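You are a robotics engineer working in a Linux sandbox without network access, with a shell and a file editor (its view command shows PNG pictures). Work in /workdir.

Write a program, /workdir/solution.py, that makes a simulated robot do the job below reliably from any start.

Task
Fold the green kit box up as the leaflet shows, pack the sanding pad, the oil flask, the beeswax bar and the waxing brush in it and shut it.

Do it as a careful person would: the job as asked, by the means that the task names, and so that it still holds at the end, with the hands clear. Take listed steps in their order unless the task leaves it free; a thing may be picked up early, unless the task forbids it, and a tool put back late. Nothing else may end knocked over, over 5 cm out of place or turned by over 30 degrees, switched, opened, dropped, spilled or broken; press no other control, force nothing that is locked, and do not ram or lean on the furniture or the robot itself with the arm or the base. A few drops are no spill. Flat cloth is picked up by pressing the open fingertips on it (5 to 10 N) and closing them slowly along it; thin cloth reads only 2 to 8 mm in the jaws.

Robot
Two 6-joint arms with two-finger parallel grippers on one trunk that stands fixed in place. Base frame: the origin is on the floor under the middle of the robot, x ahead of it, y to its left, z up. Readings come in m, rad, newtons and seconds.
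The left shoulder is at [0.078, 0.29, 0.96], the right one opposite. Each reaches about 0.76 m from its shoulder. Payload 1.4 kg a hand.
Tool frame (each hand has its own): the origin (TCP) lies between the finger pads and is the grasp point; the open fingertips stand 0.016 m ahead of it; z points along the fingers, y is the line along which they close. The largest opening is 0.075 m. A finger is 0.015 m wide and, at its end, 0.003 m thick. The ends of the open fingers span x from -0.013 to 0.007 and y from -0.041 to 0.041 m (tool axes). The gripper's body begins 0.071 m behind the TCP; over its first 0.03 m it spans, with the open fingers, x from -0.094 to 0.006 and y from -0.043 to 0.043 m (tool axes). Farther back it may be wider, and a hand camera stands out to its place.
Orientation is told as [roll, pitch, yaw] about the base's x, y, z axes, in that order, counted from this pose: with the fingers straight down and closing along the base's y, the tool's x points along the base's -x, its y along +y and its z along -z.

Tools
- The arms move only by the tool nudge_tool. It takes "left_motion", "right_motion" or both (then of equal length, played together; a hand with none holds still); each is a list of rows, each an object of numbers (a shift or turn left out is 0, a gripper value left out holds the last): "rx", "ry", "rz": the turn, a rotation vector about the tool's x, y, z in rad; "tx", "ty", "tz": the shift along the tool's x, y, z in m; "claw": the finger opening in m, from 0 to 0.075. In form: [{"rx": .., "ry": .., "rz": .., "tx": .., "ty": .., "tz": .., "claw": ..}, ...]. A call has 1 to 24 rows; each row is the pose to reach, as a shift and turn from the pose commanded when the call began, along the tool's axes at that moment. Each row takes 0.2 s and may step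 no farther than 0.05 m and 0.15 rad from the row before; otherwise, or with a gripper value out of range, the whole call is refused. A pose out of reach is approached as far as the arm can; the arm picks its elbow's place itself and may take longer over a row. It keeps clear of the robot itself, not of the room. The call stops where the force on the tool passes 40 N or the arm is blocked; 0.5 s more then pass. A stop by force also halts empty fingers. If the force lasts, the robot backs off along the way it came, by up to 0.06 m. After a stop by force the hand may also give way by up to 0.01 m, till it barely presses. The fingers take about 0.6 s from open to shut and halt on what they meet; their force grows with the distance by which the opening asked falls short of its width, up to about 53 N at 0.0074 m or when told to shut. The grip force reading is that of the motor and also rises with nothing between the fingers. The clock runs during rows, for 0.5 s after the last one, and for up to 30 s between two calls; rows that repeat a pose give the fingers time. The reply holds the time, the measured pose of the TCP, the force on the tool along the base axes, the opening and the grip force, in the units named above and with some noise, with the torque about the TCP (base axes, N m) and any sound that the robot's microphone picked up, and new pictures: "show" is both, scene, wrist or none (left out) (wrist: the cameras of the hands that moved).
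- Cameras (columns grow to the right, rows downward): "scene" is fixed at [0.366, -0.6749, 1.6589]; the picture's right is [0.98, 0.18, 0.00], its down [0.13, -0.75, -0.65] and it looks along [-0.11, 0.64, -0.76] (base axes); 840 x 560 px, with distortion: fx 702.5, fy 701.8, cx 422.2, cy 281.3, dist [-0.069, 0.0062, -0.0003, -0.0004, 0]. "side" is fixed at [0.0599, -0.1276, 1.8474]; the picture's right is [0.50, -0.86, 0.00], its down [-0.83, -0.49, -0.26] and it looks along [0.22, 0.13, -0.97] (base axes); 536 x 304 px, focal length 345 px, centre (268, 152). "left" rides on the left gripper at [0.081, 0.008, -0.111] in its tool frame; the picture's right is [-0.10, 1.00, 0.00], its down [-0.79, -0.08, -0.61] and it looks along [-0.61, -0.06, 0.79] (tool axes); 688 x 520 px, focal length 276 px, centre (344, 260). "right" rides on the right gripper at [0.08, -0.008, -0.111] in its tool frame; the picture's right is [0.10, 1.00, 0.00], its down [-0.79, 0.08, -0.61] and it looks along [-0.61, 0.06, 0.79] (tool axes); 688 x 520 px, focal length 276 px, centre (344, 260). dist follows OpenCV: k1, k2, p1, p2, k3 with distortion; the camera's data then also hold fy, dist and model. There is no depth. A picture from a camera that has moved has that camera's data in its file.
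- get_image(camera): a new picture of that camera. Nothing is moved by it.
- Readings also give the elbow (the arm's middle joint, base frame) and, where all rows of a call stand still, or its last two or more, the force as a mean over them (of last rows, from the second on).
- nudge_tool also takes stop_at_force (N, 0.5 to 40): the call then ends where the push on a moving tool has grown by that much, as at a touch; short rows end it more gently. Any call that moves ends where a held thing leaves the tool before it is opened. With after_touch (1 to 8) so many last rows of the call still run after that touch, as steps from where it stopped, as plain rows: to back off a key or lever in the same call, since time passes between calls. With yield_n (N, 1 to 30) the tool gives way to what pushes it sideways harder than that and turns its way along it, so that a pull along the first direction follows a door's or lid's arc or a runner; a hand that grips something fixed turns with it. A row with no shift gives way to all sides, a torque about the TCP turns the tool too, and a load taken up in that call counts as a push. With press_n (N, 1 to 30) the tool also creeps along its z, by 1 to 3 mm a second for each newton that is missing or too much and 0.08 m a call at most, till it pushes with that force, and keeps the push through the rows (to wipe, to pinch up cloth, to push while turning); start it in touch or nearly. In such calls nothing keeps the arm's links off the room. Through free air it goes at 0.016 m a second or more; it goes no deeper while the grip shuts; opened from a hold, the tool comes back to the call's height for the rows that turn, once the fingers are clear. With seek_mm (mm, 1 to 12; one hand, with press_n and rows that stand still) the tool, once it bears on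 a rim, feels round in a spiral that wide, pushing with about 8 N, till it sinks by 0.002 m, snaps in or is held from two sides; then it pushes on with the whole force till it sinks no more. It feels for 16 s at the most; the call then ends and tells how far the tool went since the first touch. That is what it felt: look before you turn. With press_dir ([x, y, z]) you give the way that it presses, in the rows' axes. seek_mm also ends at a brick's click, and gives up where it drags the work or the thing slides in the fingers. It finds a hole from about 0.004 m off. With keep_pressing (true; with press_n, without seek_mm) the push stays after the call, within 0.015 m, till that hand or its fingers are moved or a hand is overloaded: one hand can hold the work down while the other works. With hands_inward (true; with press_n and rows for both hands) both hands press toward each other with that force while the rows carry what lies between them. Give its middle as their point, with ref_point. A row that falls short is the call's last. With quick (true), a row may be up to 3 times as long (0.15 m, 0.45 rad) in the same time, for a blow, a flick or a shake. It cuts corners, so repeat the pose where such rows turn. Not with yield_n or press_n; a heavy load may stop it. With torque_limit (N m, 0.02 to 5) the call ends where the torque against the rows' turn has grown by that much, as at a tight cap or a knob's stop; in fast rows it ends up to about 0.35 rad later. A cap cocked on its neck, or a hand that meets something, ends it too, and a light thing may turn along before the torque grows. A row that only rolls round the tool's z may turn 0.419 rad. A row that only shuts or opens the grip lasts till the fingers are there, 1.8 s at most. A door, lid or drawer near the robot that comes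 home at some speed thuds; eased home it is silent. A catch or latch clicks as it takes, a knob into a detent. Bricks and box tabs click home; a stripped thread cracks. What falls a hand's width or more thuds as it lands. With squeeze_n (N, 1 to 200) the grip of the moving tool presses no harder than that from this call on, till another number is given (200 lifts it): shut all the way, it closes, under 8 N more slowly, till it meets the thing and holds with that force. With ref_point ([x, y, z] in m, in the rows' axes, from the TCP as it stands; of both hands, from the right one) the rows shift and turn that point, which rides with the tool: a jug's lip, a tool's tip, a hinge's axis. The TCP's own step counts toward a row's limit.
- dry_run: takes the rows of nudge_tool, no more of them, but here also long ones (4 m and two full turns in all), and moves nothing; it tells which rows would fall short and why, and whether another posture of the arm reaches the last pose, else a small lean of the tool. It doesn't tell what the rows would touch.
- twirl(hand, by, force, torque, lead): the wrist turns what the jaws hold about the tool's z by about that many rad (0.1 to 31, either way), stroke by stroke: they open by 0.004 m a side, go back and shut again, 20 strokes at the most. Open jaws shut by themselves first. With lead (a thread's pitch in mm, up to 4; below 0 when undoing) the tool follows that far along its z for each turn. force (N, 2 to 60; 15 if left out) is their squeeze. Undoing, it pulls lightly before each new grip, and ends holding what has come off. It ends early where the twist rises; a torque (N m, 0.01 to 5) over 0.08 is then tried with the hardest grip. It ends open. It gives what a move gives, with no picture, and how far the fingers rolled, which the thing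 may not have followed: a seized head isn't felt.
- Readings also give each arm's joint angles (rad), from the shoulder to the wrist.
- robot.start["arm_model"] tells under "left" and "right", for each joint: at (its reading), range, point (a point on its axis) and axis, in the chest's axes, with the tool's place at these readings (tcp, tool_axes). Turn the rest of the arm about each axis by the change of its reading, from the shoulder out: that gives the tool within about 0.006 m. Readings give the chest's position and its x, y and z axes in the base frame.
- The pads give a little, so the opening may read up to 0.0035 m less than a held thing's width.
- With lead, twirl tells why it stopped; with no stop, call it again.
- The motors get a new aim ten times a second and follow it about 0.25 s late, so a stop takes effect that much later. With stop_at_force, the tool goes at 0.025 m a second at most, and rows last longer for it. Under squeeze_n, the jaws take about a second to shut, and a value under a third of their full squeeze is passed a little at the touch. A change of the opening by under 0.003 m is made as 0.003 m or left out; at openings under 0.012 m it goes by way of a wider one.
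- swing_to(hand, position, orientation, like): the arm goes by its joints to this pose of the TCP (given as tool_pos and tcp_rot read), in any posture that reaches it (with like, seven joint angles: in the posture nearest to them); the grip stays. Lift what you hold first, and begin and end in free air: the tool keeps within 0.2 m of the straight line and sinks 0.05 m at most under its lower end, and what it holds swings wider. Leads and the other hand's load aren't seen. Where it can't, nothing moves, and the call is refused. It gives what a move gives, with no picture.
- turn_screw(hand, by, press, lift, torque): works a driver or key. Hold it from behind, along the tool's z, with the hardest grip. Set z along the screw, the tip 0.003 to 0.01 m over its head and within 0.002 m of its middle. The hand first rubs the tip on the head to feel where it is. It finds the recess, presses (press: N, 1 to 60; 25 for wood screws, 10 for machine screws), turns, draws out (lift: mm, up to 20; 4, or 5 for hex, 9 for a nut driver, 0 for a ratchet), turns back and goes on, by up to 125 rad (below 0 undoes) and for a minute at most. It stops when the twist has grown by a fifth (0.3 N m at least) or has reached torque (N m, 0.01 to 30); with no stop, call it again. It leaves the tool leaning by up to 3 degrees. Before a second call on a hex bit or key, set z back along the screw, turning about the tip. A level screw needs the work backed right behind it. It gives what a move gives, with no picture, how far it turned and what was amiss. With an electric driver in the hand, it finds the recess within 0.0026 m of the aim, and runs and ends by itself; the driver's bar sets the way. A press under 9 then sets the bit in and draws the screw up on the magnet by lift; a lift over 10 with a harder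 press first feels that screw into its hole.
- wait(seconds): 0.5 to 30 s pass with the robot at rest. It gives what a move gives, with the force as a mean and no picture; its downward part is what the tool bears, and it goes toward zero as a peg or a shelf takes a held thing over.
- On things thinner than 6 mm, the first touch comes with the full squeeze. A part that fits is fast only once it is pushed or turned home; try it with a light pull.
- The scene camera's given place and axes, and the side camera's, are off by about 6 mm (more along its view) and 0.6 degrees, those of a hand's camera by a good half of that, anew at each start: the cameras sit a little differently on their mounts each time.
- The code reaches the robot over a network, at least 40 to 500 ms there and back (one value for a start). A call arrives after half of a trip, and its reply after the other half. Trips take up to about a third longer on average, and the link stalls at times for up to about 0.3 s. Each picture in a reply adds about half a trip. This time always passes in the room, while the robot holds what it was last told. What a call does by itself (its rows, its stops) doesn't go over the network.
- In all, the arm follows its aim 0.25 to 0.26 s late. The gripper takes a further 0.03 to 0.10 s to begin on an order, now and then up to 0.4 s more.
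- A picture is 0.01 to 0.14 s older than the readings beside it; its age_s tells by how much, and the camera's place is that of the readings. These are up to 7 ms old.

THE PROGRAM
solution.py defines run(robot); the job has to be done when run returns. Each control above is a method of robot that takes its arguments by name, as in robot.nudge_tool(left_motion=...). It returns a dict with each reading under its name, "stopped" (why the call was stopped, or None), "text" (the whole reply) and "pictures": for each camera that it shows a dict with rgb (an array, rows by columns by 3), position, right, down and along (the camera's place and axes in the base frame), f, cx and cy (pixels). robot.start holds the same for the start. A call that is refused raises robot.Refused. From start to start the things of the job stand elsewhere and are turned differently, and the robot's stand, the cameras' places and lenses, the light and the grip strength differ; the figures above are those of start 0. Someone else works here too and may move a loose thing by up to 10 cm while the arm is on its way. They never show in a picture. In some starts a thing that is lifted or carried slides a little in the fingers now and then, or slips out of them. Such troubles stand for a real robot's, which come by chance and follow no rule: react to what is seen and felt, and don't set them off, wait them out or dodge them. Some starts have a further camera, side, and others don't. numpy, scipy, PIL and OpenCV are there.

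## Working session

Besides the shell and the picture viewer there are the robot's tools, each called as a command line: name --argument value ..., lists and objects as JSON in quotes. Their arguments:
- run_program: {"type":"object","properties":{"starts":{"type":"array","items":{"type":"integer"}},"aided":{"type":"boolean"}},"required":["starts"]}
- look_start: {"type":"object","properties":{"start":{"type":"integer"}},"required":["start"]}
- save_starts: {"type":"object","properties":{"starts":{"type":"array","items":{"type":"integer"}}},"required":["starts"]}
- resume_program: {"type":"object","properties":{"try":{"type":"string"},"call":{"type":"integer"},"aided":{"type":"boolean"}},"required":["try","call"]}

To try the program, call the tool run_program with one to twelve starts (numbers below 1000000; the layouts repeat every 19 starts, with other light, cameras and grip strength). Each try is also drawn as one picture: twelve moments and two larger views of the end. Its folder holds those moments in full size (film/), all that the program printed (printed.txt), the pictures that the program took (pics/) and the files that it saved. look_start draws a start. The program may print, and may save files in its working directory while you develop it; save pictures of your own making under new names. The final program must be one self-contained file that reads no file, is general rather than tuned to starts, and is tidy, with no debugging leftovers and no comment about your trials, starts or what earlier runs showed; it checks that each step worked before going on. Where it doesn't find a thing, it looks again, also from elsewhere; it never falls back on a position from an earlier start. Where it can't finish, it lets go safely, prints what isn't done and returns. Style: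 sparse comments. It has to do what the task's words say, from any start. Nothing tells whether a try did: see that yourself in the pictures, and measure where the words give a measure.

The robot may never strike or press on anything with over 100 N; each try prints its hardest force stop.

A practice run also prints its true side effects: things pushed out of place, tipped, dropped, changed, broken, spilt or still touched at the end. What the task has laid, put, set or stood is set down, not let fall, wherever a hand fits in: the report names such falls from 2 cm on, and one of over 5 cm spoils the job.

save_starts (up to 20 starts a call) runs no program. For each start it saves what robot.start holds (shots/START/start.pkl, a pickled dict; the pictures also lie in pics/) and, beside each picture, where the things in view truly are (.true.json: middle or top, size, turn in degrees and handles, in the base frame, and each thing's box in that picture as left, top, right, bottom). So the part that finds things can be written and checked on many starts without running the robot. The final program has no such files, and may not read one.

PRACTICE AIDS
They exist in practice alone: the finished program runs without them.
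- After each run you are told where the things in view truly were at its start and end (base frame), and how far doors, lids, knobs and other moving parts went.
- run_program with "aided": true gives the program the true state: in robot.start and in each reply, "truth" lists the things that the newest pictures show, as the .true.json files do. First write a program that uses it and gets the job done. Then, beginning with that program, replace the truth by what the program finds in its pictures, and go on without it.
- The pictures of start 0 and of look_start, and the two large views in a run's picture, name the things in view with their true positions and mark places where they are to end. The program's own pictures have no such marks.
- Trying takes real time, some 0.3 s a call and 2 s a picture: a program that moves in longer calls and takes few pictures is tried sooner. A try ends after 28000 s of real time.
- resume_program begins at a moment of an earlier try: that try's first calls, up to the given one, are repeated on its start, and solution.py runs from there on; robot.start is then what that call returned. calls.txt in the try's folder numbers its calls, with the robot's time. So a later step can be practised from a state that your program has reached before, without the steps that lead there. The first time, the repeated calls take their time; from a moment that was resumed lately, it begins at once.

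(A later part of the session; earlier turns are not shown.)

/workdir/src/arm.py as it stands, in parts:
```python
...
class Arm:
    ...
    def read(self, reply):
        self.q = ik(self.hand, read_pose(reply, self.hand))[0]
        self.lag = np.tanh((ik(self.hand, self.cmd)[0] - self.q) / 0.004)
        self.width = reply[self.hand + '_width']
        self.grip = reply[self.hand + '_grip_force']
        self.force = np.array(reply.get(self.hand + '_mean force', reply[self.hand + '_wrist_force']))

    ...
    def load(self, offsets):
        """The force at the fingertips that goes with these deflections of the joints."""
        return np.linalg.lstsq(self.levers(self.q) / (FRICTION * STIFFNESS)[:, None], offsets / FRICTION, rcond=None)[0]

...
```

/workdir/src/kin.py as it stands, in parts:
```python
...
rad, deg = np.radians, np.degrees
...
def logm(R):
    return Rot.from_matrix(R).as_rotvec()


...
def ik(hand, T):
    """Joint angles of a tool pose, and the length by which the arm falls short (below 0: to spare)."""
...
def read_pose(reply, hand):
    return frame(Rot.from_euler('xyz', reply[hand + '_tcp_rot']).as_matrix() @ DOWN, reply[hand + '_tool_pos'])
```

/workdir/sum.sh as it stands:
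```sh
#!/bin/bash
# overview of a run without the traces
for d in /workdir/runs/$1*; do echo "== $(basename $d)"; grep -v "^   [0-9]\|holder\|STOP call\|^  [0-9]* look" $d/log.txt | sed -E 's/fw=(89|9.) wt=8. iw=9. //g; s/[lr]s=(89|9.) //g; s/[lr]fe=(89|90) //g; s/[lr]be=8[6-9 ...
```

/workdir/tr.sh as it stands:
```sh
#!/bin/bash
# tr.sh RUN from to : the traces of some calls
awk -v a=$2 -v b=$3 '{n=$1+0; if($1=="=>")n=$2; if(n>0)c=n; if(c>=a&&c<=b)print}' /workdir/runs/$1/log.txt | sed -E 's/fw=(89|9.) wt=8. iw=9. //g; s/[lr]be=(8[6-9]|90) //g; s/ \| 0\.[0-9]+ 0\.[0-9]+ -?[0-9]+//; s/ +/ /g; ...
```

```bash
cd /workdir; cat tmp/scan.txt | sort -t, -k3,3 -k1,1 -k2,2; ./sum.sh 042 150 | cut -c1-200
```

```text
0.47,0.29,160 !!fold_the_right_back_ | R^f:4 R^f:0 !!raise_the_back_wall | R^lw:2 Rlw:-1 R^rw:0 Rrw:1 Rf:-3 | !!shut_the_lid |
0.32,0.29,160 !!fold_the_right_back_ | R^f:5 R^f:2 !!raise_the_back_wall | R^lw:10 Rlw:-3 !!lift_the_right_wing | !!shut_the_lid |
0.32,0.08,160 !!fold_the_right_back_ | R^f:5 Rbw:16 | R^lw:28 Rlw:-3 !!lift_the_right_wing | Rl:20 Lt:0 |
0.32,0.15,160 !!fold_the_right_back_ | R^f:5 Rbw:16 | R^lw:4 Rlw:-3 !!lift_the_right_wing | Rl:21 Lt:0 |
0.32,0.22,160 !!fold_the_right_back_ | R^f:5 Rbw:19 | R^lw:4 Rlw:-3 !!lift_the_right_wing | Rl:58 Lt:0 |
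0.37,0.29,160 Lrbe:248 Llbe:8 | R^f:3 R^f:1 !!raise_the_back_wall | R^lw:2 Rlw:-2 !!lift_the_right_wing | !!shut_the_lid |
0.42,0.29,160 Rrbe:28 Llbe:12 | R^f:2 !!raise_the_back_wall | R^lw:2 Rlw:-2 R^rw:-2 Lrw:6 Rf:1 | !!shut_the_lid |
0.47,0.22,160 Rrbe:3 Llbe:30 | R^f:1 !!raise_the_back_wall | R^lw:2 Rlw:-1 R^rw:-2 Rrw:-2 Rf:-3 | Rl:31 Lt:0 |
0.47,0.08,160 Rrbe:3 Rlbe:2 | R^f:1 Rbw:0 | R^lw:2 Rlw:-2 R^rw:-3 Rrw:-2 Rf:-3 | Rl:14 Lt:0 |
0.47,0.15,160 Rrbe:3 Rlbe:5 | R^f:1 Rbw:-1 | R^lw:2 Rlw:-2 R^rw:0 Rrw:1 Rf:-3 | Rl:16 Lt:0 |
0.42,0.15,160 Rrbe:4 Rlbe:1 | R^f:2 Rbw:-1 | R^lw:3 Rlw:-2 R^rw:9 Rrw:1 Rf:-3 | Rl:15 Lt:0 |
0.42,0.08,160 Rrbe:5 Rlbe:1 | R^f:1 Rbw:2 | R^lw:2 Rlw:-3 R^rw:5 Rrw:4 Rf:-3 | Rl:15 Lt:0 |
0.42,0.22,160 Rrbe:5 Rlbe:2 | R^f:1 Rbw:32 [SB] Rbw:32 [SB] Rbw:33 [SB] Rbw:33 [SB] Rbw:32 [SB] !!raise_the_back_wall | R^lw:2 Rlw:-2 R^rw:6 Rrw:1 Rf:-3 | Rl:17 Lt:0 |
0.37,0.08,160 Rrbe:5 Rlbe:3 | R^f:2 Rbw:2 | R^lw:3 Rlw:-3 !!lift_the_right_wing | Rl:16 Lt:0 |
0.37,0.15,160 Rrbe:6 Rlbe:-0 | R^f:2 Rbw:3 | R^lw:1 Rlw:-3 !!lift_the_right_wing | Rl:15 Lt:0 |
0.37,0.22,160 Rrbe:7 Rlbe:3 | R^f:2 Rbw:12 [SB] Rbw:16 [SB] Rbw:17 [SB] Rbw:18 [SB] Rbw:19 [SB] !!raise_the_back_wall | R^lw:2 Rlw:-3 !!lift_the_right_wing | Rl:20 Lt:0 |
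0.47,0.29,180 !!fold_the_right_back_ | R^f:4 Rbw:14 | L^lw:19 Llw:4 R^rw:3 Rrw:-2 Rf:-2 | Rl:64 Lt:0 |
0.47,0.15,180 Rrbe:3 Llbe:18 | R^f:1 Rbw:-1 | R^lw:10 Rlw:6 R^rw:-1 Rrw:-1 Rf:-3 | Rl:16 Lt:0 |
0.47,0.22,180 Rrbe:3 Llbe:18 | R^f:2 Rbw:3 | R^lw:17 Rlw:10 R^rw:-1 Rrw:-2 Rf:-3 | Rl:19 Lt:0 |
0.42,0.22,180 Rrbe:3 Llbe:6 | R^f:1 Rbw:2 | R^lw:6 Rlw:3 R^rw:-2 Rrw:-1 Rf:-3 | Rl:18 Lt:0 |
0.42,0.08,180 Rrbe:3 Rlbe:3 | R^f:0 Rbw:1 | R^lw:3 Rlw:-0 R^rw:-0 Rrw:2 Rf:-3 | Rl:13 Lt:0 |
0.42,0.15,180 Rrbe:3 Rlbe:8 | R^f:0 Rbw:-1 | R^lw:4 Rlw:2 R^rw:4 Rrw:-2 Rf:-3 | Rl:16 Lt:0 |
0.47,0.08,180 Rrbe:3 Rlbe:9 | R^f:0 Rbw:-1 | R^lw:6 Rlw:5 R^rw:2 Rrw:-2 Rf:-3 | Rl:14 Lt:0 |
0.37,0.29,180 Rrbe:4 Llbe:16 | R^f:2 Rbw:4 | R^lw:4 Rlw:1 R^rw:-1 Rrw:3 Rf:-3 | Rl:24 Lt:0 |
0.37,0.15,180 Rrbe:4 Llbe:2 | R^f:0 Rbw:-2 | R^lw:1 Rlw:-2 R^rw:-1 Rrw:4 Rf:-3 | Rl:18 Lt:0 |
0.32,0.22,180 Rrbe:4 Rlbe:3 | R^f:1 Rbw:-1 | R^lw:3 Rlw:-2 R^rw:102 R^rw:53 Rrw:9 Rf:-3 | Rl:18 Lt:0 |
0.37,0.22,180 Rrbe:5 Llbe:2 | R^f:1 Rbw:2 | R^lw:2 Rlw:-1 R^rw:-2 Rrw:3 Rf:-3 | Rl:17 Lt:0 |
0.37,0.08,180 Rrbe:5 Rlbe:-0 | R^f:0 Rbw:-2 | R^lw:8 Rlw:-2 R^rw:-1 Rrw:0 Rf:-3 | Rl:17 Lt:0 |
0.32,0.08,180 Rrbe:5 Rlbe:4 | R^f:0 Rbw:-2 | R^lw:9 Rlw:-3 R^rw:101 Rrw:9 Rf:-3 | Rl:15 Lt:0 |
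0.32,0.15,180 Rrbe:5 Rlbe:4 | R^f:1 Rbw:-2 | R^lw:8 Rlw:-2 R^rw:140 Rrw:9 Rf:-3 | Rl:16 Lt:0 |
0.42,0.29,180 Rrbe:6 Llbe:16 | R^f:2 Rbw:6 | L^lw:5 Llw:1 R^rw:1 Rrw:-1 Rf:-3 | Rl:26 Lt:0 |
0.32,0.29,180 Rrbe:6 Llbe:6 | R^f:2 Rbw:4 | R^lw:2 Rlw:-1 !!lift_the_right_wing | Rl:25 Lt:0 |
0.47,0.08,200 Rrbe:0 Llbe:25 | R^f:1 Rbw:-1 | !!lift_the_left_wing | Rl:15 Lt:0 |
0.42,0.08,200 Rrbe:0 Rlbe:7 | R^f:1 Rbw:-2 | L^lw:30 Rlw:14 R^rw:-0 Rrw:-2 Rf:-3 | Rl:14 Lt:0 |
0.47,0.15,200 Rrbe:1 Llbe:18 | R^f:2 Rbw:2 | !!lift_the_left_wing | Rl:17 Lt:0 |
0.37,0.08,200 Rrbe:1 Rlbe:-0 | R^f:0 Rbw:-2 | R^lw:9 Rlw:6 R^rw:3 Rrw:-2 Rf:-3 | Rl:16 Lt:0 |
0.42,0.15,200 Rrbe:2 Llbe:6 | R^f:1 Rbw:1 | L^lw:20 Llw:6 R^rw:3 Rrw:-2 Rf:-3 | Rl:18 Lt:0 |
0.42,0.29,200 Rrbe:20 Llbe:11 | R^f:3 Rbw:2 | L^lw:14 Llw:8 R^rw:5 R^rw:3 Rrw:-1 Rf:-2 | Rl:48 Lt:0 |
0.37,0.15,200 Rrbe:3 Llbe:2 | R^f:0 Rbw:-2 | R^lw:17 Llw:7 R^rw:2 Rrw:-2 Rf:-3 | Rl:15 Lt:0 |
0.32,0.15,200 Rrbe:3 Llbe:2 | R^f:0 Rbw:-2 | R^lw:5 Llw:4 R^rw:2 Rrw:-2 Rf:-3 | Rl:13 Lt:0 |
0.37,0.22,200 Rrbe:3 Llbe:2 | R^f:1 Rbw:-2 | L^lw:9 Llw:1 R^rw:2 Rrw:-2 Rf:-3 | Rl:17 Lt:0 |
0.32,0.22,200 Rrbe:3 Llbe:3 | R^f:0 Rbw:-2 | R^lw:10 Llw:3 R^rw:2 Rrw:-2 Rf:-3 | Rl:17 Lt:0 |
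0.32,0.29,200 Rrbe:3 Llbe:3 | R^f:2 Rbw:-1 | L^lw:5 Llw:-1 R^rw:3 Rrw:-2 Rf:-3 | Rl:26 Lt:0 |
0.37,0.29,200 Rrbe:3 Llbe:6 | R^f:2 Rbw:-0 | L^lw:13 Llw:-1 R^rw:2 Rrw:-1 Rf:-3 | Rl:20 Lt:0 |
0.42,0.22,200 Rrbe:3 Llbe:7 | R^f:2 Rbw:2 | L^lw:19 Llw:7 R^rw:3 R^rw:1 Rrw:-2 Rf:-2 | Rl:20 Lt:0 |
0.32,0.08,200 Rrbe:3 Rlbe:-0 | R^f:0 Rbw:-2 | R^lw:8 Rlw:-0 R^rw:-0 Rrw:-1 Rf:-3 | Rl:14 Lt:0 |
== 042_start12

MARK cal 26 t 49.3 
  STOPPED stopped in row 6 (right hand): the arm was blocked
SETBACK stopped in row 6 (right hand): the arm was blocked
  SWING left None
  SWING right None => 45  || margin 50   
l lift the left side ((0,0,0,0,43),((0,0.03),-166,46,270)) cost 5.0
  STOPPED stopped in row 6 (left hand): the arm was blocked
SETBACK stopped in row 6 (left hand): the arm was blocked
  SWING left None
  SWING right None => 74 ls=13 || margin 52   
l fold the left side ((0,5,0,180),((0,-0.03),-149,38,270)) cost 4.3 => 110 ls=79 || margin 44   
l fold the left side ((0,-5,0,180),None) cost -2.3 => 134 ls=85 lfe=-10 lbe=-10 || margin 27  lfe:-0/-10 lbe:-0/-10 
l lift the right side ((0,-15,0,0,43),((0,-0.03),-89,46,135)) cost 1.3 => 157 ls=85 lfe=-10 lbe=-10 rs=16 || margin 14  lfe:-0/-10 lbe:-0/-10 
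l fold the right side ((-0.03,5,0,0),None) cost -0.1 => 188 ls=85 lfe=-10 lbe=-10 rs=18 || margin 47  lfe:-0/-10 lbe:-0/-10 
l fold the right side ((0,5,0,0),None) cost -0.2 => 218 ls=85 lfe=-10 lbe=-10 rs=18 || margin 57  lfe:-0/-10 lbe:-0/-10 
l fold the right side ((-0.055,5,0,0),None) cost 0.5 => 248 ls=85 lfe=-10 lbe=-10 rs=56 || margin 33  lfe:-0/-10 lbe:-0/-10 
l fold the right side ((-0.055,-5,0,180),None) cost -1.2 => 275 ls=84 lfe=-10 lbe=-10 rs=83 rfe=-16 rbe=-16 || margin 6  lfe:-0/-10 lbe:-0/-10 rfe:0/-16 rbe:0/-16 
MARK sides 275 t 353.5 ls=84 lfe=-10 lbe=-10 rs=83 rfe=-16 rbe=-16
l fold the right front ear (((-10,0),12,-1),None) cost -2.1 {'stand': -4} => 298 ls=84 lfe=-10 lbe=-10 rs=77 rfe=84 rbe=-16 || margin 8  lfe:-0/-10 lbe:-0/-10 rbe:0/-16 
l fold the left front ear (((15,0),12,1),None) cost -1.4 => 320 ls=82 lfe=86 lbe=-10 rs=77 rfe=84 rbe=-16 || margin 12  lbe:-0/-10 rbe:0/-16 
MARK frontears 320 t 409.7 ls=82 lfe=86 lbe=-10 rs=77 rfe=84 rbe=-16
l lift the inner wall ((0.012,15,0,0,50),None) cost -1.9 => 335 iw=12 ls=82 lfe=85 lbe=-10 rs=77 rfe=84 rbe=-16 || margin 39  lbe:-0/-10 rbe:0/-16 
MARK peeled 335 t 433.0 iw=12 ls=82 lfe=85 lbe=-10 rs=77 rfe=84 rbe=-16
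l fold the front wall (((0.055),-15,0,0,28,22),None) cost -1.8 {'box': -6}
MARK rolled 371 t 473.2 fw=91 wt=52 iw=124 ls=87 lbe=-10 rs=87 rbe=-16
  STOPPED stopped in row 1 (left hand): the held thing left the tool
  SOUND ['heard: click,click'] => 387 lbe=-10 rbe=-16 || margin 0  wt:45/89 iw:112/91 lbe:-0/-10 rbe:0/-16 BADEST
MARK tray 387 t 490.9 lbe=-10 rbe=-16
r fold the right back ear (((-10,0),-34,-1),((0,0.03),140,28,180)) cost 3.0 {'arm': -6} => 417 lbe=-10 || margin 1  lbe:-0/-10 
r fold the left back ear (((15,0),-34,1),None) cost 2.2 reach 1.1 {'arm': -1} => 439 || margin 6   
MARK backears 439 t 565.0
END 439 565.0
== 042_start14

MARK cal 27 t 63.1 
r lift the left side ((-0.055,-38,180,0,36),((0,0.03),117,38,180)) cost 11.9 reach 3.9
  STOPPED stopped in row 1 (right hand): the arm was blocked (hand on something outside)
SETBACK stopped in row 1 (right hand): the arm was blocked (hand on something outside)
  SWING left None
  SWING right None => 50  || margin 71   
l lift the left side ((0,0,0,0,36),((0,0.03),-164,38,270)) cost 3.6 => 71 ls=12 || margin 30   
l fold the left side ((0.03,-5,0,180),None) cost -1.7 => 103 ls=82 lfe=-6 lbe=-6 || margin 37  ls:78/82 lfe:-0/-6 lbe:-0/-6 
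l fold the left side ((0,-5,15,135),None) cost -2.0 => 127 ls=87 lfe=-17 lbe=-17 || margin 34  lfe:-0/-17 lbe:-0/-17 
SETBACK the right hand fell short of a pose
  SWING right None => 142 ls=87 lfe=-17 lbe=-17 || margin 12  lfe:-0/-17 lbe:-0/-17 
r lift the right side ((0.055,15,0,0,43),((0,0.03),116,38,225)) cost 2.6 {'arm': -3} => 161 ls=87 lfe=-17 lbe=-17 rs=14 || margin 57  lfe:-0/-17 lbe:-0/-17 
r fold the right side ((0.03,5,15,0),((0,0.05),80,46,225)) cost 6.8
SETBACK the right hand fell short of a pose
  SWING right None
  SWING left None => 181 ls=87 lfe=-17 lbe=-17 rs=14 || margin 13  lfe:-0/-17 lbe:-0/-17 
r fold the right side ((0.03,5,15,0),((0,0.05),120,38,225)) cost 5.4 {'arm': 0} => 216 ls=87 lfe=-17 lbe=-17 rs=81 rfe=-4 rbe=-4 || margin 3  lfe:-0/-17 lbe:-0/-17 rfe:0/-4 rbe:0/-4 
MARK sides 216 t 410.4 ls=87 lfe=-17 lbe=-17 rs=81 rfe=-4 rbe=-4
l fold the right front ear (((15,8),12,-1),((0,-0.03),-108,28,180)) cost 2.8 => 245 ls=87 lfe=-17 lbe=-17 rs=81 rfe=6 rbe=-4 || margin 1  lfe:-0/-17 lbe:-0/-17 rfe:87/6 rbe:0/-4 BADEST
l fold the right front ear (((15,0),24,-1),None) cost -1.1 => 267 ls=87 lfe=-17 lbe=-17 rs=80 rfe=87 rbe=-4 || margin 0  lfe:-0/-17 lbe:-0/-17 rfe:93/87 rbe:0/-4 
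l fold the left front ear (((-10,0),12,1),None) cost -2.4 {'arm': -3}
SETBACK the left hand did not go where it was told
  SWING left None
  SWING right None => 285 ls=76 lfe=-12 lbe=-16 rs=80 rfe=87 rbe=-4 || margin 8  ls:86/76 lbe:-0/-16 rbe:0/-4 
l fold the left front ear (((-10,0),12,1),((0,-0.03),-169,38,180)) cost 1.4 => 312 ls=84 lfe=88 lbe=-16 rs=80 rfe=87 rbe=-4 || margin 6  lbe:-0/-16 rbe:0/-4 
MARK frontears 312 t 554.2 ls=84 lfe=88 lbe=-16 rs=80 rfe=87 rbe=-4
l lift the inner wall ((0,0,0,0,29),None) cost 0.8 {'box': -5} => 327 ls=84 lfe=88 lbe=-16 rs=80 rfe=87 rbe=-4 || margin 13  lbe:-0/-16 rbe:0/-4 
l lift the inner wall ((0.012,0,0,0,29),None) cost 1.0 {'box': -5,'arm': -1} => 342 ls=84 lfe=88 lbe=-16 rs=80 rfe=87 rbe=-4 || margin 17  lbe:-0/-16 rbe:0/-4 
l lift the inner wall ((0,0,0,0,29),None) cost 1.0 {'box': -6} => 357 wt=2 ls=85 lfe=88 lbe=-16 rs=80 rfe=87 rbe=-4 || margin 13  lbe:-0/-16 rbe:0/-4 
l lift the inner wall ((-0.012,0,0,0,29),None) cost 1.5 {'box': -6} => 372 wt=2 ls=85 lfe=88 lbe=-16 rs=80 rfe=87 rbe=-4 || margin 15  iw:3/-1 lbe:-0/-16 rbe:0/-4 
l lift the inner wall ((0.012,0,0,0,29),None) cost 2.1 {'box': -5,'arm': -2} => 387 wt=3 ls=85 lfe=88 lbe=-16 rs=80 rfe=87 rbe=-4 || margin 16  iw:3/-1 lbe:-0/-16 rbe:0/-4 
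l lift the inner wall ((0,0,0,10,29),None) cost 2.5 => 402 wt=4 ls=85 lfe=88 lbe=-16 rs=80 rfe=87 rbe=-4 || margin 15  iw:3/-1 lbe:-0/-16 rbe:0/-4 
TROUBLE could not lift the inner wall
END 402 706.7 wt=4 ls=85 lfe=88 lbe=-16 rs=80 rfe=87 rbe=-4
== 042_start17

MARK cal 26 t 52.0 
r lift the right side ((-0.055,-38,180,0,36),((0,-0.03),131,38,225)) cost 9.5 reach 1.9
  STOPPED stopped in row 1 (right hand): the arm was blocked (hand on something outside)
SETBACK stopped in row 1 (right hand): the arm was blocked (hand on something outside)
  SWING left None
  SWING right None => 49  || margin 89   
r lift the right side ((-0.055,-38,180,0,36),((0,-0.03),130,38,225)) cost 8.0
  STOPPED stopped in row 6 (right hand): the arm was blocked (hand on something outside)
SETBACK stopped in row 6 (right hand): the arm was blocked (hand on something outside)
  SWING left None
  SWING right None => 73 rs=3 || margin 94   
r lift the right side ((-0.055,-38,180,0,43),((0,-0.03),130,38,225)) cost 8.1
  STOPPED stopped in row 7 (right hand): the arm was blocked (hand on something outside)
SETBACK stopped in row 7 (right hand): the arm was blocked (hand on something outside)
  SWING left None
  SWING right None => 97 rs=6 || margin 82   
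r lift the right side ((-0.055,-38,180,0,36),((0,-0.03),130,38,225)) cost 8.1
  STOPPED stopped in row 6 (right hand): the arm was blocked (hand on something outside)
SETBACK stopped in row 6 (right hand): the arm was blocked (hand on something outside)
  SWING left None
  SWING right None => 121 rs=7 || margin 89   
r lift the right side ((-0.055,-38,180,0,36),((0,-0.03),130,38,225)) cost 9.0
  STOPPED stopped in row 6 (right hand): the arm was blocked (hand on something outside)
SETBACK stopped in row 6 (right hand): the arm was blocked (hand on something outside)
  SWING left None
  SWING right None => 145 rs=8 || margin 89   
r lift the right side ((-0.055,-38,180,0,43),((0,-0.03),130,38,225)) cost 8.8
  STOPPED stopped in row 7 (right hand): the arm was blocked (hand on something outside)
SETBACK stopped in row 7 (right hand): the arm was blocked (hand on something outside)
  SWING left None
  SWING right None => 169 rs=9 || margin 87   
r fold the right side ((-0.055,15,-42,90),((0,-0.03),150,28,180)) cost 6.1 => 204 rs=80 || margin 25   
r fold the right side ((-0.055,5,-42,90),None) cost 0.8 => 228 rs=82 || margin 48   
l lift the left side ((-0.03,-15,0,0,43),((0,0.03),-101,46,135)) cost 2.5 => 250 rs=82 || margin 81   
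l lift the left side ((0,-15,0,0,43),None) cost -1.7 {'arm': 0} => 265 ls=13 rs=82 || margin 34   
l fold the left side ((0,-5,-15,135),None) cost -2.1 => 297 ls=86 lfe=-32 lbe=-32 rs=82 || margin 8  lfe:0/-32 lbe:0/-32 
MARK sides 297 t 527.0 ls=86 lfe=-32 lbe=-32 rs=82
r fold the left front ear (((-10,0),-34,-1),((0,-0.03),150,28,180)) cost 2.6 {'arm': -2} => 326 ls=81 lfe=-39 lbe=-32 rs=82 || margin 0  ls:86/81 lfe:-12/-39 lbe:0/-32 BADEST
r fold the left front ear (((15,0),-34,-1),None) cost 1.6
SETBACK the right hand did not go where it was told
  SWING right None
  SWING left None => 354 ls=86 lfe=4 lbe=-32 rs=82 || margin 6  lfe:8/4 lbe:0/-32 
r fold the left front ear (((-10,0),-34,-1),((0,-0.03),152,28,180)) cost 4.1 {'arm': -4}
SETBACK the right hand fell short of a pose
  SWING right None
  SWING left None => 384 ls=81 lfe=84 lbe=-32 rs=82 || margin 1  lbe:0/-32 
r fold the right front ear (((15,8),-34,1),((0,-0.03),133,38,225)) cost 5.2
  STOPPED stopped in row 1 (left hand): the force on the tool passed its limit at 40 N (the readings are from after the stop)
SETBACK stopped in row 1 (left hand): the force on the tool passed its limit at 40 N (the readings are from after the stop)
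  SWING left None
  SWING right None
  SWING left None
  SWING right None => 427 ls=84 lfe=84 lbe=-32 rs=83 || margin 20  lbe:0/-32 
r fold the right front ear (((-10,0),-34,1),((0,-0.03),153,28,180)) cost 3.1 => 453 ls=84 lfe=84 lbe=-32 rs=78 rfe=88 || margin 5  lbe:0/-32 
MARK frontears 453 t 749.7 ls=84 lfe=84 lbe=-32 rs=78 rfe=88
r lift the inner wall ((0.012,0,180,0,29),None) cost 2.0 {'box': -7} => 468 ls=84 lfe=84 lbe=-32 rs=78 rfe=88 || margin 11  lbe:0/-32 
r lift the inner wall ((0.012,0,180,-10,29),None) cost 2.8 {'box': -3} => 483 ls=84 lfe=84 lbe=-32 rs=78 rfe=88 || margin 27  lbe:0/-32 
r lift the inner wall ((0,0,180,-10,29),None) cost 3.1 {'box': -1} => 498 ls=84 lfe=84 lbe=-32 rs=78 rfe=88 || margin 23  lbe:0/-32 
r lift the inner wall ((0,0,180,0,29),None) cost 2.5 {'box': -7,'arm': -6} => 513 ls=83 lfe=84 lbe=-32 rs=78 rfe=88 || margin 28  lbe:0/-32 
r lift the inner wall ((0,0,180,-10,29),None) cost 2.9 {'box': -2} => 528 ls=83 lfe=84 lbe=-32 rs=78 rfe=88 || margin 24  lbe:0/-32 
r lift the inner wall ((0,0,180,0,29),None) cost 3.6 {'box': -7,'arm': -6} => 543 ls=83 lfe=84 lbe=-32 rs=78 rfe=88 || margin 27  lbe:0/-32 
TROUBLE could not lift the inner wall
END 543 923.7 ls=83 lfe=84 lbe=-32 rs=78 rfe=88
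== 042_start2

MARK cal 27 t 60.4 
r lift the left side ((-0.03,-28,180,0,50),((0,0.03),118,38,225)) cost 2.6 {'arm': -4} => 46 ls=18 || margin 35   
r fold the left side ((-0.03,5,-30,90),None) cost 0.1 {'leaflet': -3} => 76 ls=80 || margin 37   
r lift the right side ((0.03,28,0,0,50),None) cost -0.6 {'stand': -2,'arm': -4} => 91 ls=80 rs=15 || margin 51   
l fold the right side ((-0.055,5,0,0),((0,-0.03),-105,38,135)) cost 3.6
SETBACK the left hand did not go where it was told
  SWING left None
  SWING right None => 129 ls=80 rs=36 || margin 43   
l fold the right side ((-0.03,5,0,0),((0,-0.03),-105,38,135)) cost 3.4 => 161 ls=80 rs=79 || margin 12   
l fold the right side ((0,-5,0,0),None) cost -1.9 => 185 ls=80 rfe=-36 rbe=-36 || margin 16  rfe:-0/-36 rbe:0/-36 
MARK sides 185 t 302.9 ls=80 rfe=-36 rbe=-36
l fold the right front ear (((-10,0),12,-1),None) cost -2.5 => 207 ls=80 rs=82 rfe=-34 rbe=-33 || margin 5  rs:90/82 rfe:-7/-34 rbe:0/-33 BADEST
l fold the right front ear (((0,0),24,-1),None) cost -1.4 => 231 ls=80 rs=82 rfe=86 rbe=-33 || margin 1  rfe:72/86 rbe:0/-33 BADEST
l fold the left front ear (((15,8),24,1),None) cost -0.2 => 253 ls=79 lfe=87 rs=82 rfe=86 rbe=-33 || margin 0  lfe:78/87 rbe:0/-33 BADEST
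MARK frontears 253 t 392.5 ls=79 lfe=87 rs=82 rfe=86 rbe=-33
l lift the inner wall ((0.012,15,0,0,43),None) cost -1.6 {'box': -4} => 268 iw=10 ls=80 lfe=87 rs=82 rfe=86 rbe=-33 || margin 22  rbe:0/-33 
MARK peeled 268 t 419.8 iw=10 ls=80 lfe=87 rs=82 rfe=86 rbe=-33
l fold the front wall (((0.055),-15,0,0,28,22),None) cost -1.8 {'box': -6}
MARK rolled 304 t 471.5 fw=6 iw=37 ls=80 lfe=87 rs=82 rfe=94 rbe=-33 tilt 1 => 327 fw=6 iw=37 ls=80 lfe=87 rs=82 rfe=86 rbe=-33 || margin 1  fw:-2/6 iw:54/37 ls:89/80 rs:89/82 rfe:90/86 rbe:0/-33 BADE
l fold the front wall (((0.055),-15,0,0,28,22),None) cost -1.4 {'box': -6}
  STOPPED stopped in row 1 (left hand): the held thing left the tool
MARK rolled 363 t 550.2 fw=91 wt=57 iw=122 bw=2 ls=88 rs=88 rbe=-33 tilt 2
  STOPPED stopped in row 1 (left hand): the held thing left the tool
  SOUND ['heard: click,click'] => 379 rbe=-33 || margin 1  wt:20/88 iw:112/91 rbe:0/-33 BADEST
MARK tray 379 t 569.9 rbe=-33
r fold the right back ear (((30,0),-24,-1),((0,-0.03),68,38,225)) cost 5.4 {'arm': 0} => 408 || margin 2   
r fold the left back ear (((-10,0),-34,1),((0,-0.03),188,28,225)) cost 2.6 {'arm': -3} => 438 || margin 10   
MARK backears 438 t 677.7
END 438 677.7
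== 042_start3

MARK cal 26 t 51.5 
l lift the left side ((0.03,28,180,10,36),((0,-0.03),-115,38,135)) cost 6.0 {'table': -3,'box': -4} => 45  || margin 12   
l lift the left side ((0.03,28,180,10,36),None) cost 3.1 {'table': -3,'box': -4} => 60 ls=12 || margin 8   
l fold the left side ((0.03,25,15,90),None) cost 4.5 => 91 ls=80 || margin 33   
l lift the right side ((-0.03,-15,0,0,43),None) cost -1.3 {'arm': 0} => 106 ls=80 rs=5 || margin 58   
l lift the right side ((-0.03,-15,0,0,43),None) cost -1.2 => 121 ls=80 rs=20 || margin 42   
r fold the right side ((0,-5,15,0),((0,0.05),78,46,225)) cost 2.8
SETBACK the right hand fell short of a pose
  SWING right None
  SWING left None => 166 ls=80 rs=83 rfe=-9 rbe=-9 || margin 22  rfe:-0/-9 rbe:0/-9 
MARK sides 166 t 267.5 ls=80 rs=83 rfe=-9 rbe=-9
l fold the right front ear (((-10,0),12,-1),((0,-0.03),-135,28,180)) cost 0.5 => 192 ls=80 rs=80 rfe=84 rbe=-9 || margin 7  rbe:0/-9 
l fold the left front ear (((30,8),12,1),None) cost 0.4 {'arm': -3} => 214 ls=79 lfe=86 rs=80 rfe=84 rbe=-9 || margin 9  rbe:0/-9 
MARK frontears 214 t 330.4 ls=79 lfe=86 rs=80 rfe=84 rbe=-9
l lift the inner wall ((0.012,15,0,0,43),((0,-0.03),-115,28,90)) cost 1.4 {'box': -2} => 236 wt=7 ls=79 lfe=84 rs=80 rfe=84 rbe=-9 || margin 35  wt:-0/7 iw:8/0 rbe:0/-9 BADEST
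l lift the inner wall ((0.012,15,0,0,43),None) cost -1.6 {'box': -2} => 251 wt=8 iw=5 ls=79 lfe=84 rs=80 rfe=84 rbe=-9 || margin 30  wt:0/8 iw:15/5 rbe:0/-9 BADEST
l lift the inner wall ((0.012,15,0,0,43),None) cost -1.4 {'box': -2} => 266 wt=8 iw=11 ls=79 lfe=84 rs=80 rfe=84 rbe=-9 || margin 29  wt:0/8 iw:20/11 rbe:0/-9 BADEST
MARK peeled 266 t 415.1 wt=8 iw=11 ls=79 lfe=84 rs=80 rfe=84 rbe=-9
l fold the front wall (((0.055),-15,0,0,28,22),None) cost -1.8 {'box': -6}
  STOPPED stopped in row 1 (left hand): the held thing left the tool
  STOPPED stopped in row 1 (left hand): the held thing left the tool
MARK rolled 304 t 462.7 fw=91 wt=57 iw=122 ls=88 rs=88 rbe=-9
  STOPPED stopped in row 1 (left hand): the held thing left the tool
  SOUND ['heard: click,click'] => 320 rbe=-9 || margin 1  rbe:0/-9 
MARK tray 320 t 481.2 rbe=-9
r fold the right back ear (((-10,0),-34,-1),((0,0.03),136,28,180)) cost 3.0 {'arm': -6} => 349 || margin 2   
r fold the left back ear (((15,0),-34,1),None) cost 1.2 {'arm': -2} => 371 lbe=63 || margin 0  lbe:90/63 BADEST
r fold the left back ear (((-10,0),-34,1),None) cost 0.4 {'arm': -2}
SETBACK the box is not where it was
  SWING right None
  SWING left None => 387 lbe=63 || margin 15   
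r fold the left back ear (((-10,8),-34,1),((0,0.03),177,28,90)) cost 5.8 => 409 || margin 6   
MARK backears 409 t 608.9
END 409 608.9
== 042_start5

MARK cal 27 t 58.6 
l lift the left side ((0.03,0,0,0,50),((0,-0.05),-108,46,90)) cost 4.4 => 46 ls=16 || margin 42   
l fold the left side ((0,-5,0,90),None) cost -2.8 => 76 ls=87 lfe=-33 lbe=-33 || margin 30  lfe:-0/-33 lbe:0/-33 
r lift the right side ((0.055,15,180,0,43),((0,0.03),134,28,270)) cost 2.2 => 97 ls=87 lfe=-33 lbe=-33 rs=11 || margin 4  lfe:-0/-33 lbe:0/-33 
r fold the right side ((0.055,-5,15,180),None) cost -0.1 => 128 ls=87 lfe=-33 lbe=-33 rs=81 rfe=-7 rbe=-4 || margin 1  lfe:-0/-33 lbe:0/-33 rs:86/81 rfe:0/-7 rbe:0/-4 
MARK sides 128 t 211.4 ls=87 lfe=-33 lbe=-33 rs=81 rfe=-7 rbe=-4
r fold the right front ear (((30,0),-34,-1),((0.04,0),77,38,270)) cost 69.9 {'stand': -15,'box': -11}
  SWING right None
  SWING left None => 174 ls=70 lfe=-13 lbe=-13 rs=81 rfe=2 rbe=-4 || margin 18  ls:87/70 lfe:-0/-13 lbe:0/-13 rbe:-0/-4 
l fold the right front ear (((30,0),-12,1),((0,-0.03),-109,38,135)) cost 7.7 {'arm': -2}
SETBACK the left hand did not go where it was told
  SWING left None
  SWING right None => 201 ls=77 lfe=-17 lbe=-17 rs=81 rbe=-4 || margin 21  ls:87/77 lfe:-0/-17 lbe:0/-17 rbe:-0/-4 
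l fold the right front ear (((30,0),-24,1),((0,-0.03),-89,38,180)) cost 5.7 {'arm': -5}
SETBACK the left hand did not go where it was told
  SWING left None
  SWING right None => 228 ls=78 lfe=-18 lbe=-17 rs=81 rbe=-4 || margin 18  ls:87/78 lfe:-0/-18 lbe:0/-17 rbe:-0/-4 
l fold the right front ear (((30,0),-24,1),((0,-0.03),-90,38,180)) cost 6.5 {'arm': -4}
SETBACK the left hand did not go where it was told
  SWING left None
  SWING right None => 255 ls=78 lfe=-18 lbe=-17 rs=81 rbe=-4 || margin 18  ls:87/78 lfe:-0/-18 lbe:0/-17 rbe:-0/-4 
TROUBLE could not fold the right front ear
END 255 422.7 ls=78 lfe=-18 lbe=-17 rs=81 rbe=-4
== 042_start6

MARK cal 26 t 49.2 
r lift the left side ((-0.03,-38,180,0,50),((0,0.03),129,38,225)) cost 3.4
  STOPPED stopped in row 7 (right hand): the arm was blocked (hand on something outside)
SETBACK stopped in row 7 (right hand): the arm was blocked (hand on something outside)
  SWING left None
  SWING right None => 48  || margin 63   
r lift the left side ((-0.055,-28,180,0,50),((0,0.03),129,38,225)) cost 2.9 => 67 ls=16 || margin 54   
r fold the left side ((-0.03,-5,-30,90),None) cost -0.8 => 98 ls=80 || margin 39   
r fold the left side ((-0.03,-15,-30,90),None) cost -0.9 => 122 ls=84 lfe=-8 lbe=-8 || margin 13  lfe:-0/-8 lbe:-0/-8 
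r lift the right side ((0.055,38,0,0,50),None) cost 1.0 {'arm': -5}
  STOPPED stopped in row 16 (left hand): the arm was blocked (hand on something outside)
SETBACK stopped in row 16 (left hand): the arm was blocked (hand on something outside)
  SWING left None
  SWING right None => 135 ls=84 lfe=-8 lbe=-6 || margin 46  lfe:-0/-8 lbe:-0/-6 
r lift the right side ((0.055,28,0,0,50),((0,0.03),109,28,225)) cost 2.8 => 155 ls=84 lfe=-8 lbe=-6 rs=3 || margin 78  lfe:-0/-8 lbe:-0/-6 
r lift the right side ((0.03,38,0,0,50),None) cost 0.5 {'arm': -4}
  STOPPED stopped in row 7 (right hand): the arm was blocked (hand on something outside)
SETBACK stopped in row 7 (right hand): the arm was blocked (hand on something outside)
  SWING left None
  SWING right None => 176 ls=84 lfe=-8 lbe=-6 rs=5 || margin 61  lfe:-0/-8 lbe:-0/-6 
r lift the right side ((0.055,38,0,0,43),((0,0.03),128,38,225)) cost 5.1 {'arm': -2} => 196 ls=84 lfe=-8 lbe=-6 rs=12 || margin 23  lfe:-0/-8 lbe:-0/-6 
  STOPPED stopped in row 6 (right hand): the arm was blocked (hand on something outside)
SETBACK stopped in row 6 (right hand): the arm was blocked (hand on something outside)
  SWING left None
  SWING right None => 215 ls=81 lfe=-8 lbe=-6 rs=12 || margin 74  lfe:-0/-8 lbe:-0/-6 
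  STOPPED stopped in row 7 (right hand): the arm was blocked (hand on something outside)
SETBACK stopped in row 7 (right hand): the arm was blocked (hand on something outside)
  SWING left None
  SWING right None => 231 ls=81 lfe=-8 lbe=-6 rs=12 || margin 80  lfe:-0/-8 lbe:-0/-6 
  STOPPED stopped in row 8 (right hand): the arm was blocked (hand on something outside)
SETBACK stopped in row 8 (right hand): the arm was blocked (hand on something outside)
  SWING left None
  SWING right None => 247 ls=81 lfe=-8 lbe=-6 rs=12 || margin 78  lfe:-0/-8 lbe:-0/-6 
l fold the right side ((0.03,-5,0,45),((0,-0.05),-86,38,135)) cost 2.4 => 282 ls=81 lfe=-8 lbe=-6 rs=13 || margin 69  lfe:-0/-8 lbe:-0/-6 
TROUBLE could not fold the right side
END 282 407.2 ls=81 lfe=-8 lbe=-6 rs=13
== 042_start9

MARK cal 26 t 59.2 
l lift the left side ((0.055,0,0,0,50),((0,-0.03),-116,38,90)) cost 1.2 => 45 ls=17 || margin 18   
l fold the left side ((0.055,-5,30,0),None) cost -0.2 {'leaflet': -2} => 75 ls=80 || margin 17   
l lift the right side ((-0.055,-15,180,0,43),None) cost -1.5 {'arm': -1} => 90 ls=80 rs=4 || margin 59   
l lift the right side ((-0.055,-15,180,0,43),None) cost -1.3 {'arm': 0} => 105 ls=80 rs=19 || margin 48   
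l fold the right side ((-0.055,5,-15,180),None) cost 1.7 {'stand': -3} => 135 ls=80 rs=81 || margin 37   
MARK sides 135 t 231.2 ls=80 rs=81
l fold the right front ear (((15,0),-34,1),None) cost 1.1
SETBACK the left hand did not go where it was told
  SWING left None
  SWING right None => 160 ls=80 rs=81 || margin 3   
l fold the right front ear (((15,0),-34,1),((0,-0.03),-116,38,180)) cost 4.9 => 190 ls=80 rs=81 || margin 1  rfe:108/1 BADEST
l fold the right front ear (((15,0),34,-1),None) cost 0.3 => 213 ls=80 rs=80 rfe=86 || margin 9   
l fold the left front ear (((0,0),24,1),None) cost -2.0 => 235 ls=79 lfe=87 rs=80 rfe=86 || margin 1   
MARK frontears 235 t 383.6 ls=79 lfe=87 rs=80 rfe=86
l lift the inner wall ((0.012,15,0,0,36),None) cost -0.4 {'box': -5} => 250 iw=3 ls=79 lfe=87 rs=80 rfe=86 || margin 23   
l lift the inner wall ((0,15,0,0,36),None) cost 0.2 {'box': -7} => 265 iw=6 ls=81 lfe=87 rs=80 rfe=86 || margin 24   
l lift the inner wall ((0.012,15,0,0,36),None) cost 0.2 {'box': -5} => 280 wt=2 iw=8 ls=81 lfe=87 rs=80 rfe=86 || margin 20   
MARK peeled 280 t 466.1 wt=2 iw=8 ls=81 lfe=87 rs=80 rfe=86
l fold the front wall (((0.055),-15,-12,0,28,22),None) cost 0.4 {'box': -6,'arm': -9}
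  STOPPED stopped in row 1 (left hand): the held thing left the tool
  STOPPED stopped in row 1 (left hand): the held thing left the tool
MARK rolled 318 t 525.8 fw=91 wt=57 iw=122 ls=88 rs=88
  STOPPED stopped in row 1 (left hand): the held thing left the tool
  STOPPED stopped in row 4 (right hand): the arm was blocked (hand on something outside)
SETBACK stopped in row 4 (right hand): the arm was blocked (hand on something outside)
  SWING left None
  SWING right None => 334 fw=52 wt=29 iw=72 ls=81 lfe=87 rs=81 rfe=86 || margin 0  fw:45/52 wt:85/29 iw:15/72 BADEST
l fold the front wall (((0.055),-15,12,0,28,22),((0,-0.03),-117,28,135)) cost 2.0 {'box': -6}
MARK rolled 359 t 591.2 fw=92 wt=4 iw=104 lfe=125 rfe=125
  STOPPED stopped in row 3 (left hand): the force on the tool passed its limit at 40 N (the readings are from after the stop)
SETBACK stopped in row 3 (left hand): the force on the tool passed its limit at 40 N (the readings are from after the stop)
  SWING left None
  SWING right None => 383 fw=53 wt=25 iw=72 ls=81 lfe=87 rs=81 rfe=86 || margin 2  fw:0/53 wt:45/25 BADEST
l fold the front wall (((0.055),-15,12,0,28,22),((0,-0.03),-116,28,135)) cost 2.2 {'box': -6}
MARK rolled 408 t 669.5 fw=91 wt=4 iw=104 lfe=123 rfe=117 => 431 fw=53 wt=21 iw=72 ls=81 lfe=87 rs=81 rfe=86 || margin 0  fw:45/53 wt:43/21 iw:53/72 ls:89/81 rs:88/81 BADEST
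TROUBLE could not fold the front wall
END 431 700.8 fw=53 wt=21 iw=72 ls=81 lfe=87 rs=81 rfe=86
```

```bash
cd /workdir && cat > tmp/blk.py <<'E'
exec(open('/workdir/tmp/off.py').read())
import sys
for d in sorted(glob.glob(f'/workdir/runs/{sys.argv[1]}*')):
    rec,_=pickle.load(open(d+'/record.pkl','rb')); prev=None; cmd={}
    for r in rec:
        st=r['reply']['stopped']
        if st and 'blocked' in st:
            m=re.match(r'stopped in row (\d+) \((\w+)',st); k=int(m[1]); h=m[2]
            rows=r['rows'].get(h)
            T=rows[k-1][0] if rows else cmd[h]; A=read_pose(r['reply'],h); P=read_pose(prev['reply'],h)
            print(d[-7:],r['call'],h,f"row {k}/{len(list(r['rows'].values())[0])}",'' if rows else 'HOLDER','q',deg(ik(h,A)[0]).round(),'cmd-q',deg(ik(h,T)[0]-ik(h,A)[0]),'dp',((T[:3,3]-A[:3,3])*1000).round(),'rot',round(deg(np.linalg.norm(logm(A[:3,:3].T@T[:3,:3]))),1),'moved',round(1000*np.linalg.norm(A[:3,3]-P[:3,3])),r['opt'],r['reply'][h+'_wrist_force'])
        for h in r['rows']: cmd[h]=r['rows'][h][-1][0]
        prev=r
E
python3 tmp/blk.py 042; python3 - <<'E'
import pickle
rec,_=pickle.load(open('/workdir/runs/042_start17/record.pkl','rb'))
for r in rec:
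    if r['reply']['stopped']: print(r['reply']['text'][:600]); break
E
```

```text
start12 32 right row 6/6  q [ 67.  71.  59.  16.  37. -46.] cmd-q [ -0.1   8.6   4.7   7.4 -12.8   4.1] dp [ -60.  -66. -131.] rot 22.8 moved 13 {} [-0.1, -0.6, 1.8]
start12 61 left row 6/6  q [-29.  41. 109.  -5. -12.  68.] cmd-q [-1.   3.3  3.8 13.6  4.1 -3.3] dp [-88.  27. -65.] rot 20.8 moved 12 {} [-2.1, 2.9, 2.4]
start14 38 right row 1/1  q [ 35.  73.  42.  41. -36. -56.] cmd-q [ 1.4  7.   4.4 10.5  1.2  1.5] dp [-86. -47. -92.] rot 22.9 moved 12 {'squeeze_n': 8.0} [-1.2, -1.0, -0.3]
start17 37 right row 1/1  q [ 22.  71.  47.  40. -37. -51.] cmd-q [ 1.6  7.9  2.6 11.6  1.8  1.5] dp [-93. -28. -88.] rot 23.1 moved 12 {'squeeze_n': 8.0} [-12.0, -4.4, 2.1]
start17 61 right row 6/6  q [ 25.  53.  84.   5. -26. -50.] cmd-q [ 1.9  5.4  4.3 12.1  1.1  0.2] dp [-95. -31. -86.] rot 21.9 moved 17 {} [0.7, 1.0, 2.7]
start17 85 right row 7/7  q [ 26.  51.  89.  -2. -24. -51.] cmd-q [ 1.7  4.9  4.3 13.1  0.5  0.5] dp [-96. -32. -87.] rot 22.5 moved 19 {} [1.1, -0.4, 2.4]
start17 109 right row 6/6  q [ 25.  53.  85.   4. -26. -50.] cmd-q [ 1.7  5.4  4.2 12.3  0.7  0.2] dp [-94. -31. -86.] rot 21.9 moved 18 {} [1.0, -1.5, 1.8]
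start17 133 right row 6/6  q [ 25.  53.  85.   3. -26. -50.] cmd-q [ 1.9  5.5  4.3 12.5  0.9  0.3] dp [-97. -31. -88.] rot 22.5 moved 18 {} [2.3, -0.1, 1.7]
start17 157 right row 7/7  q [ 26.  51.  91.  -3. -23. -51.] cmd-q [ 1.7  5.2  4.2 13.1  0.   0.8] dp [-97. -31. -88.] rot 22.8 moved 19 {} [-0.6, -0.6, 1.4]
_start6 36 right row 7/7  q [ 42.  65.  60.  15.  -9. -11.] cmd-q [ 2.2  8.   2.9  9.5 -4.5  2. ] dp [ -92.  -36. -104.] rot 21.5 moved 8 {} [-0.8, -0.9, 1.3]
_start6 123 left row 16/24 HOLDER q [  2.  36. 120.  -3.  30.   2.] cmd-q [-0.6  6.6  2.5  6.3 -9.4  3. ] dp [-68.  21. -61.] rot 17.2 moved 7 {} [-0.8, 0.4, 2.1]
_start6 164 right row 7/7  q [ 55.  60.  77.  -5. -23.  23.] cmd-q [-1.2  6.2  2.3 12.1  5.5 -1.6] dp [ -23.  -77. -100.] rot 21.0 moved 22 {} [3.1, 3.7, 0.1]
_start6 203 right row 6/6  q [ 47.  67.  57.  28. -12.  62.] cmd-q [-0.1 10.3  3.7  9.8  6.2 -1.7] dp [ -60.  -91. -126.] rot 24.5 moved 16 {} [-3.4, -3.5, 2.6]
_start6 219 right row 7/7  q [ 47.  64.  64.  15. -18.  21.] cmd-q [ 0.5  9.7  4.6  9.9  7.1 -2.7] dp [ -62.  -92. -127.] rot 24.7 moved 18 {} [-1.3, -3.1, 3.6]
_start6 235 right row 8/8  q [ 47.  64.  64.  15. -18.  21.] cmd-q [ 0.4  9.5  4.9  9.5  7.4 -2.7] dp [ -61.  -93. -127.] rot 24.6 moved 12 {} [-1.1, -2.0, 3.8]
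_start9 322 right row 4/4  q [ 38.  41. 111.  -8. -18. -23.] cmd-q [-0.3  7.1  2.9 13.5  3.   0.2] dp [-77. -74. -76.] rot 23.8 moved 1 {} [1.3, 1.4, 1.2]
time: 85.4
left_tool_pos: [0.4652, 0.0816, 0.7582]
left_tcp_rot: [-0.534, -0.447, 0.046]
left_wrist_force: [2.9, -0.4, -0.2]
left_mean force: [-2.44, 2.73, 24.25]
left_torque: [-0.08, -0.03, -0.07]
left_width: 0.0
left_grip_force: 34.0
left_joint angles: [0.342, 0.724, 0.0, 1.943, -0.131, 1.234, 0.37]
left_elbow: [0.2439, 0.2351, 1.1581]
right_tool_pos: [0.5688, -0.018, 0.7652]
right_tcp_rot: [0.059, -0.738, 1.389]
right_wrist_force: [-12.0, -4.4, 2.1]
right_mean force: [1.37, -2.75, 15.18]
right_torque: [0.08, 0.01, 0.04]
right_width: 0.0551
right_grip_force: 0.0
right_joint angles: [0.382, 1
```

```bash
cd /workdir && ./tr.sh 042_start17 27 75 170; ./tr.sh 042_start12 27 74 170
```

```text
 28 look left 0.78 [0.1 0.1 -0.2] pose [-3.9 -4.8] -0.3 
 29 l err [1.5 1.9 0.1] load [0.2 -0.8 0.8] w 0/-1 g 34 
 holder left tip err [-9. 2.2 -6.6] load [-0. 0.9 -17.9] F [-1.8 2.1 23.7]
r lift the right side ((-0.055, -38, 180, 0, 36), ('base', (0, -0.03), 131, 38, 225)) cost 9.5 reach 1.9 {}
 32 look right 0.92 [0.2 0.8 0.3] pose [-3.8 -4.8] -0.1 
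 33 r err [0.4 -2. 0.4] load [-0.1 0.5 0.8] w 75/-1 g 0 
 34 r err [-0.4 -0.6 0.3] load [-0. 0.2 0.5] w 75/-1 g 0 
 35 r err [1.7 -0.4 -2.8] load [0.1 0.6 1. ] w 75/-1 g 0 
 36 r err [6.3 1.1 -6.8] load [6.3 2.2 -10.5] w 75/74 g 0 
 STOPPED stopped in row 1 (right hand): the arm was blocked (hand on something outside); the commanded pose is now the measured one
 STOP call 37 right rows 1 q [21.8 70.9 46.7 39.7 -36.8 -51.4] last [23.4 78.9 49.3 51.3 -35.1 -49.9]
SETBACK stopped in row 1 (right hand): the arm was blocked (hand on something outside); the commanded pose is now the measured one
 SWING left None
 SWING right None
=> 49 || margin 89 pose [-6.4 -4.6] -0.3 
 51 look left 0.78 [0.5 -0.5 -0.3] pose [-6. -5.6] -0.4 
 52 l err [3.8 1.5 -2. ] load [0.3 -0.9 1.4] w 0/-1 g 34 
 holder left tip err [-8.3 1.9 -5.4] load [0.3 0.6 -18. ] F [-2.5 3.4 25.7]
r lift the right side ((-0.055, -38, 180, 0, 36), ('base', (0, -0.03), 130, 38, 225)) cost 8.0 reach 0.0 {}
 55 look right 0.90 [-0.4 1.6 0.1] pose [-6.7 -4.8] -0.2 
 56 r err [1.6 -1. 0.3] load [-0.4 0.2 0.3] w 74/-1 g 0 
 57 r err [-1.4 -1. 2.7] load [-0.4 -0. -0.4] w 74/-1 g 0 
 58 r err [0.5 1.2 -1.7] load [0.2 0.6 0.4] w 74/-1 g 0 
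 59 r err [5.8 2.4 -6.6] load [5.6 0.9 -11.1] w 74/74 g 0 
 60 r err [2.9 1. -6.9] load [6.1 1.4 -11.3] w 60/74 g 6 
 STOPPED stopped in row 6 (right hand): the arm was blocked (hand on something outside); the commanded pose is now the measured one
 STOP call 61 right rows 6 q [25.2 52.8 84.3 4.8 -26.3 -49.8] last [27.1 58.2 88.7 16.9 -25.2 -49.7]
SETBACK stopped in row 6 (right hand): the arm was blocked (hand on something outside); the commanded pose is now the measured one
 SWING left None
 SWING right None
=> 73 rs=3 || margin 94 pose [-7.2 -4.8] -0.3 
 75 look left 0.78 [0.7 0.3 -0.3] pose [-6.4 -5.2] -0.4 
 30 look right 0.87 [2.3 0.2 0.2] pose [-13.4 0.1] -0.2 
 31 r err [-1.7 0.7 0.7] load [0.5 -0.2 -0.7] w 0/-1 g 40 
 STOPPED stopped in row 6 (right hand): the arm was blocked; the commanded pose is now the measured one
 STOP call 32 right rows 6 q [67.4 70.9 59.1 16. 37.3 -46.4] last [67.4 79.5 63.8 23.4 24.5 -42.3]
SETBACK stopped in row 6 (right hand): the arm was blocked; the commanded pose is now the measured one
 SWING left None
 SWING right None
=> 45 || margin 50 pose [-14.4 0.7] -0.2 
 49 look right 0.87 [1.1 0.3 -0.1] pose [-15.4 1. ] -0.2 
 50 r err [-4. -0.4 -1.3] load [0.9 0. -0.8] w 0/-1 g 39 
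 holder right tip err [-8.8 -1.6 -8. ] load [1.8 0.6 -20.3] F [-2.8 -4.8 22.5]
l lift the left side ((0, 0, 0, 0, 43), ('base', (0, 0.03), -166, 46, 270)) cost 5.0 reach 0.4 {}
 54 look left 1.00 [-2.4 0.9 -0.6] pose [-14.6 -0.5] -0.2 
 55 l err [-1.9 -0.5 -2. ] load [-0.1 0.3 0.7] w 75/-1 g 0 
 56 l err [0.8 -1.3 1.1] load [0.1 0.4 -0. ] w 75/-1 g 0 
 57 l err [0.9 -0.6 0.3] load [0.1 0.3 -0.3] w 75/-1 g 0 
 58 l err [-4.2 -1.2 -6. ] load [-5.2 0.8 -13.1] w 75/74 g 0 
 59 l err [-3.7 -1.1 -6.1] load [-5.5 0.8 -12.9] w 66/74 g 5 
 60 l ls:23 err [-0.7 0.5 -6. ] load [-5.6 0.7 -11.1] w 60/67 g 7 ls=23
 STOPPED stopped in row 6 (left hand): the arm was blocked; the commanded pose is now the measured one
 STOP call 61 left rows 6 q [-29.2 41.3 109.1 -5.1 -12.1 67.6] last [-30.2 44.6 112.9 8.5 -7.9 64.3]
SETBACK stopped in row 6 (left hand): the arm was blocked; the commanded pose is now the measured one
 SWING left None
 SWING right None
=> 74 ls=13 || margin 52 pose [-15. 1.] -0.2 
```

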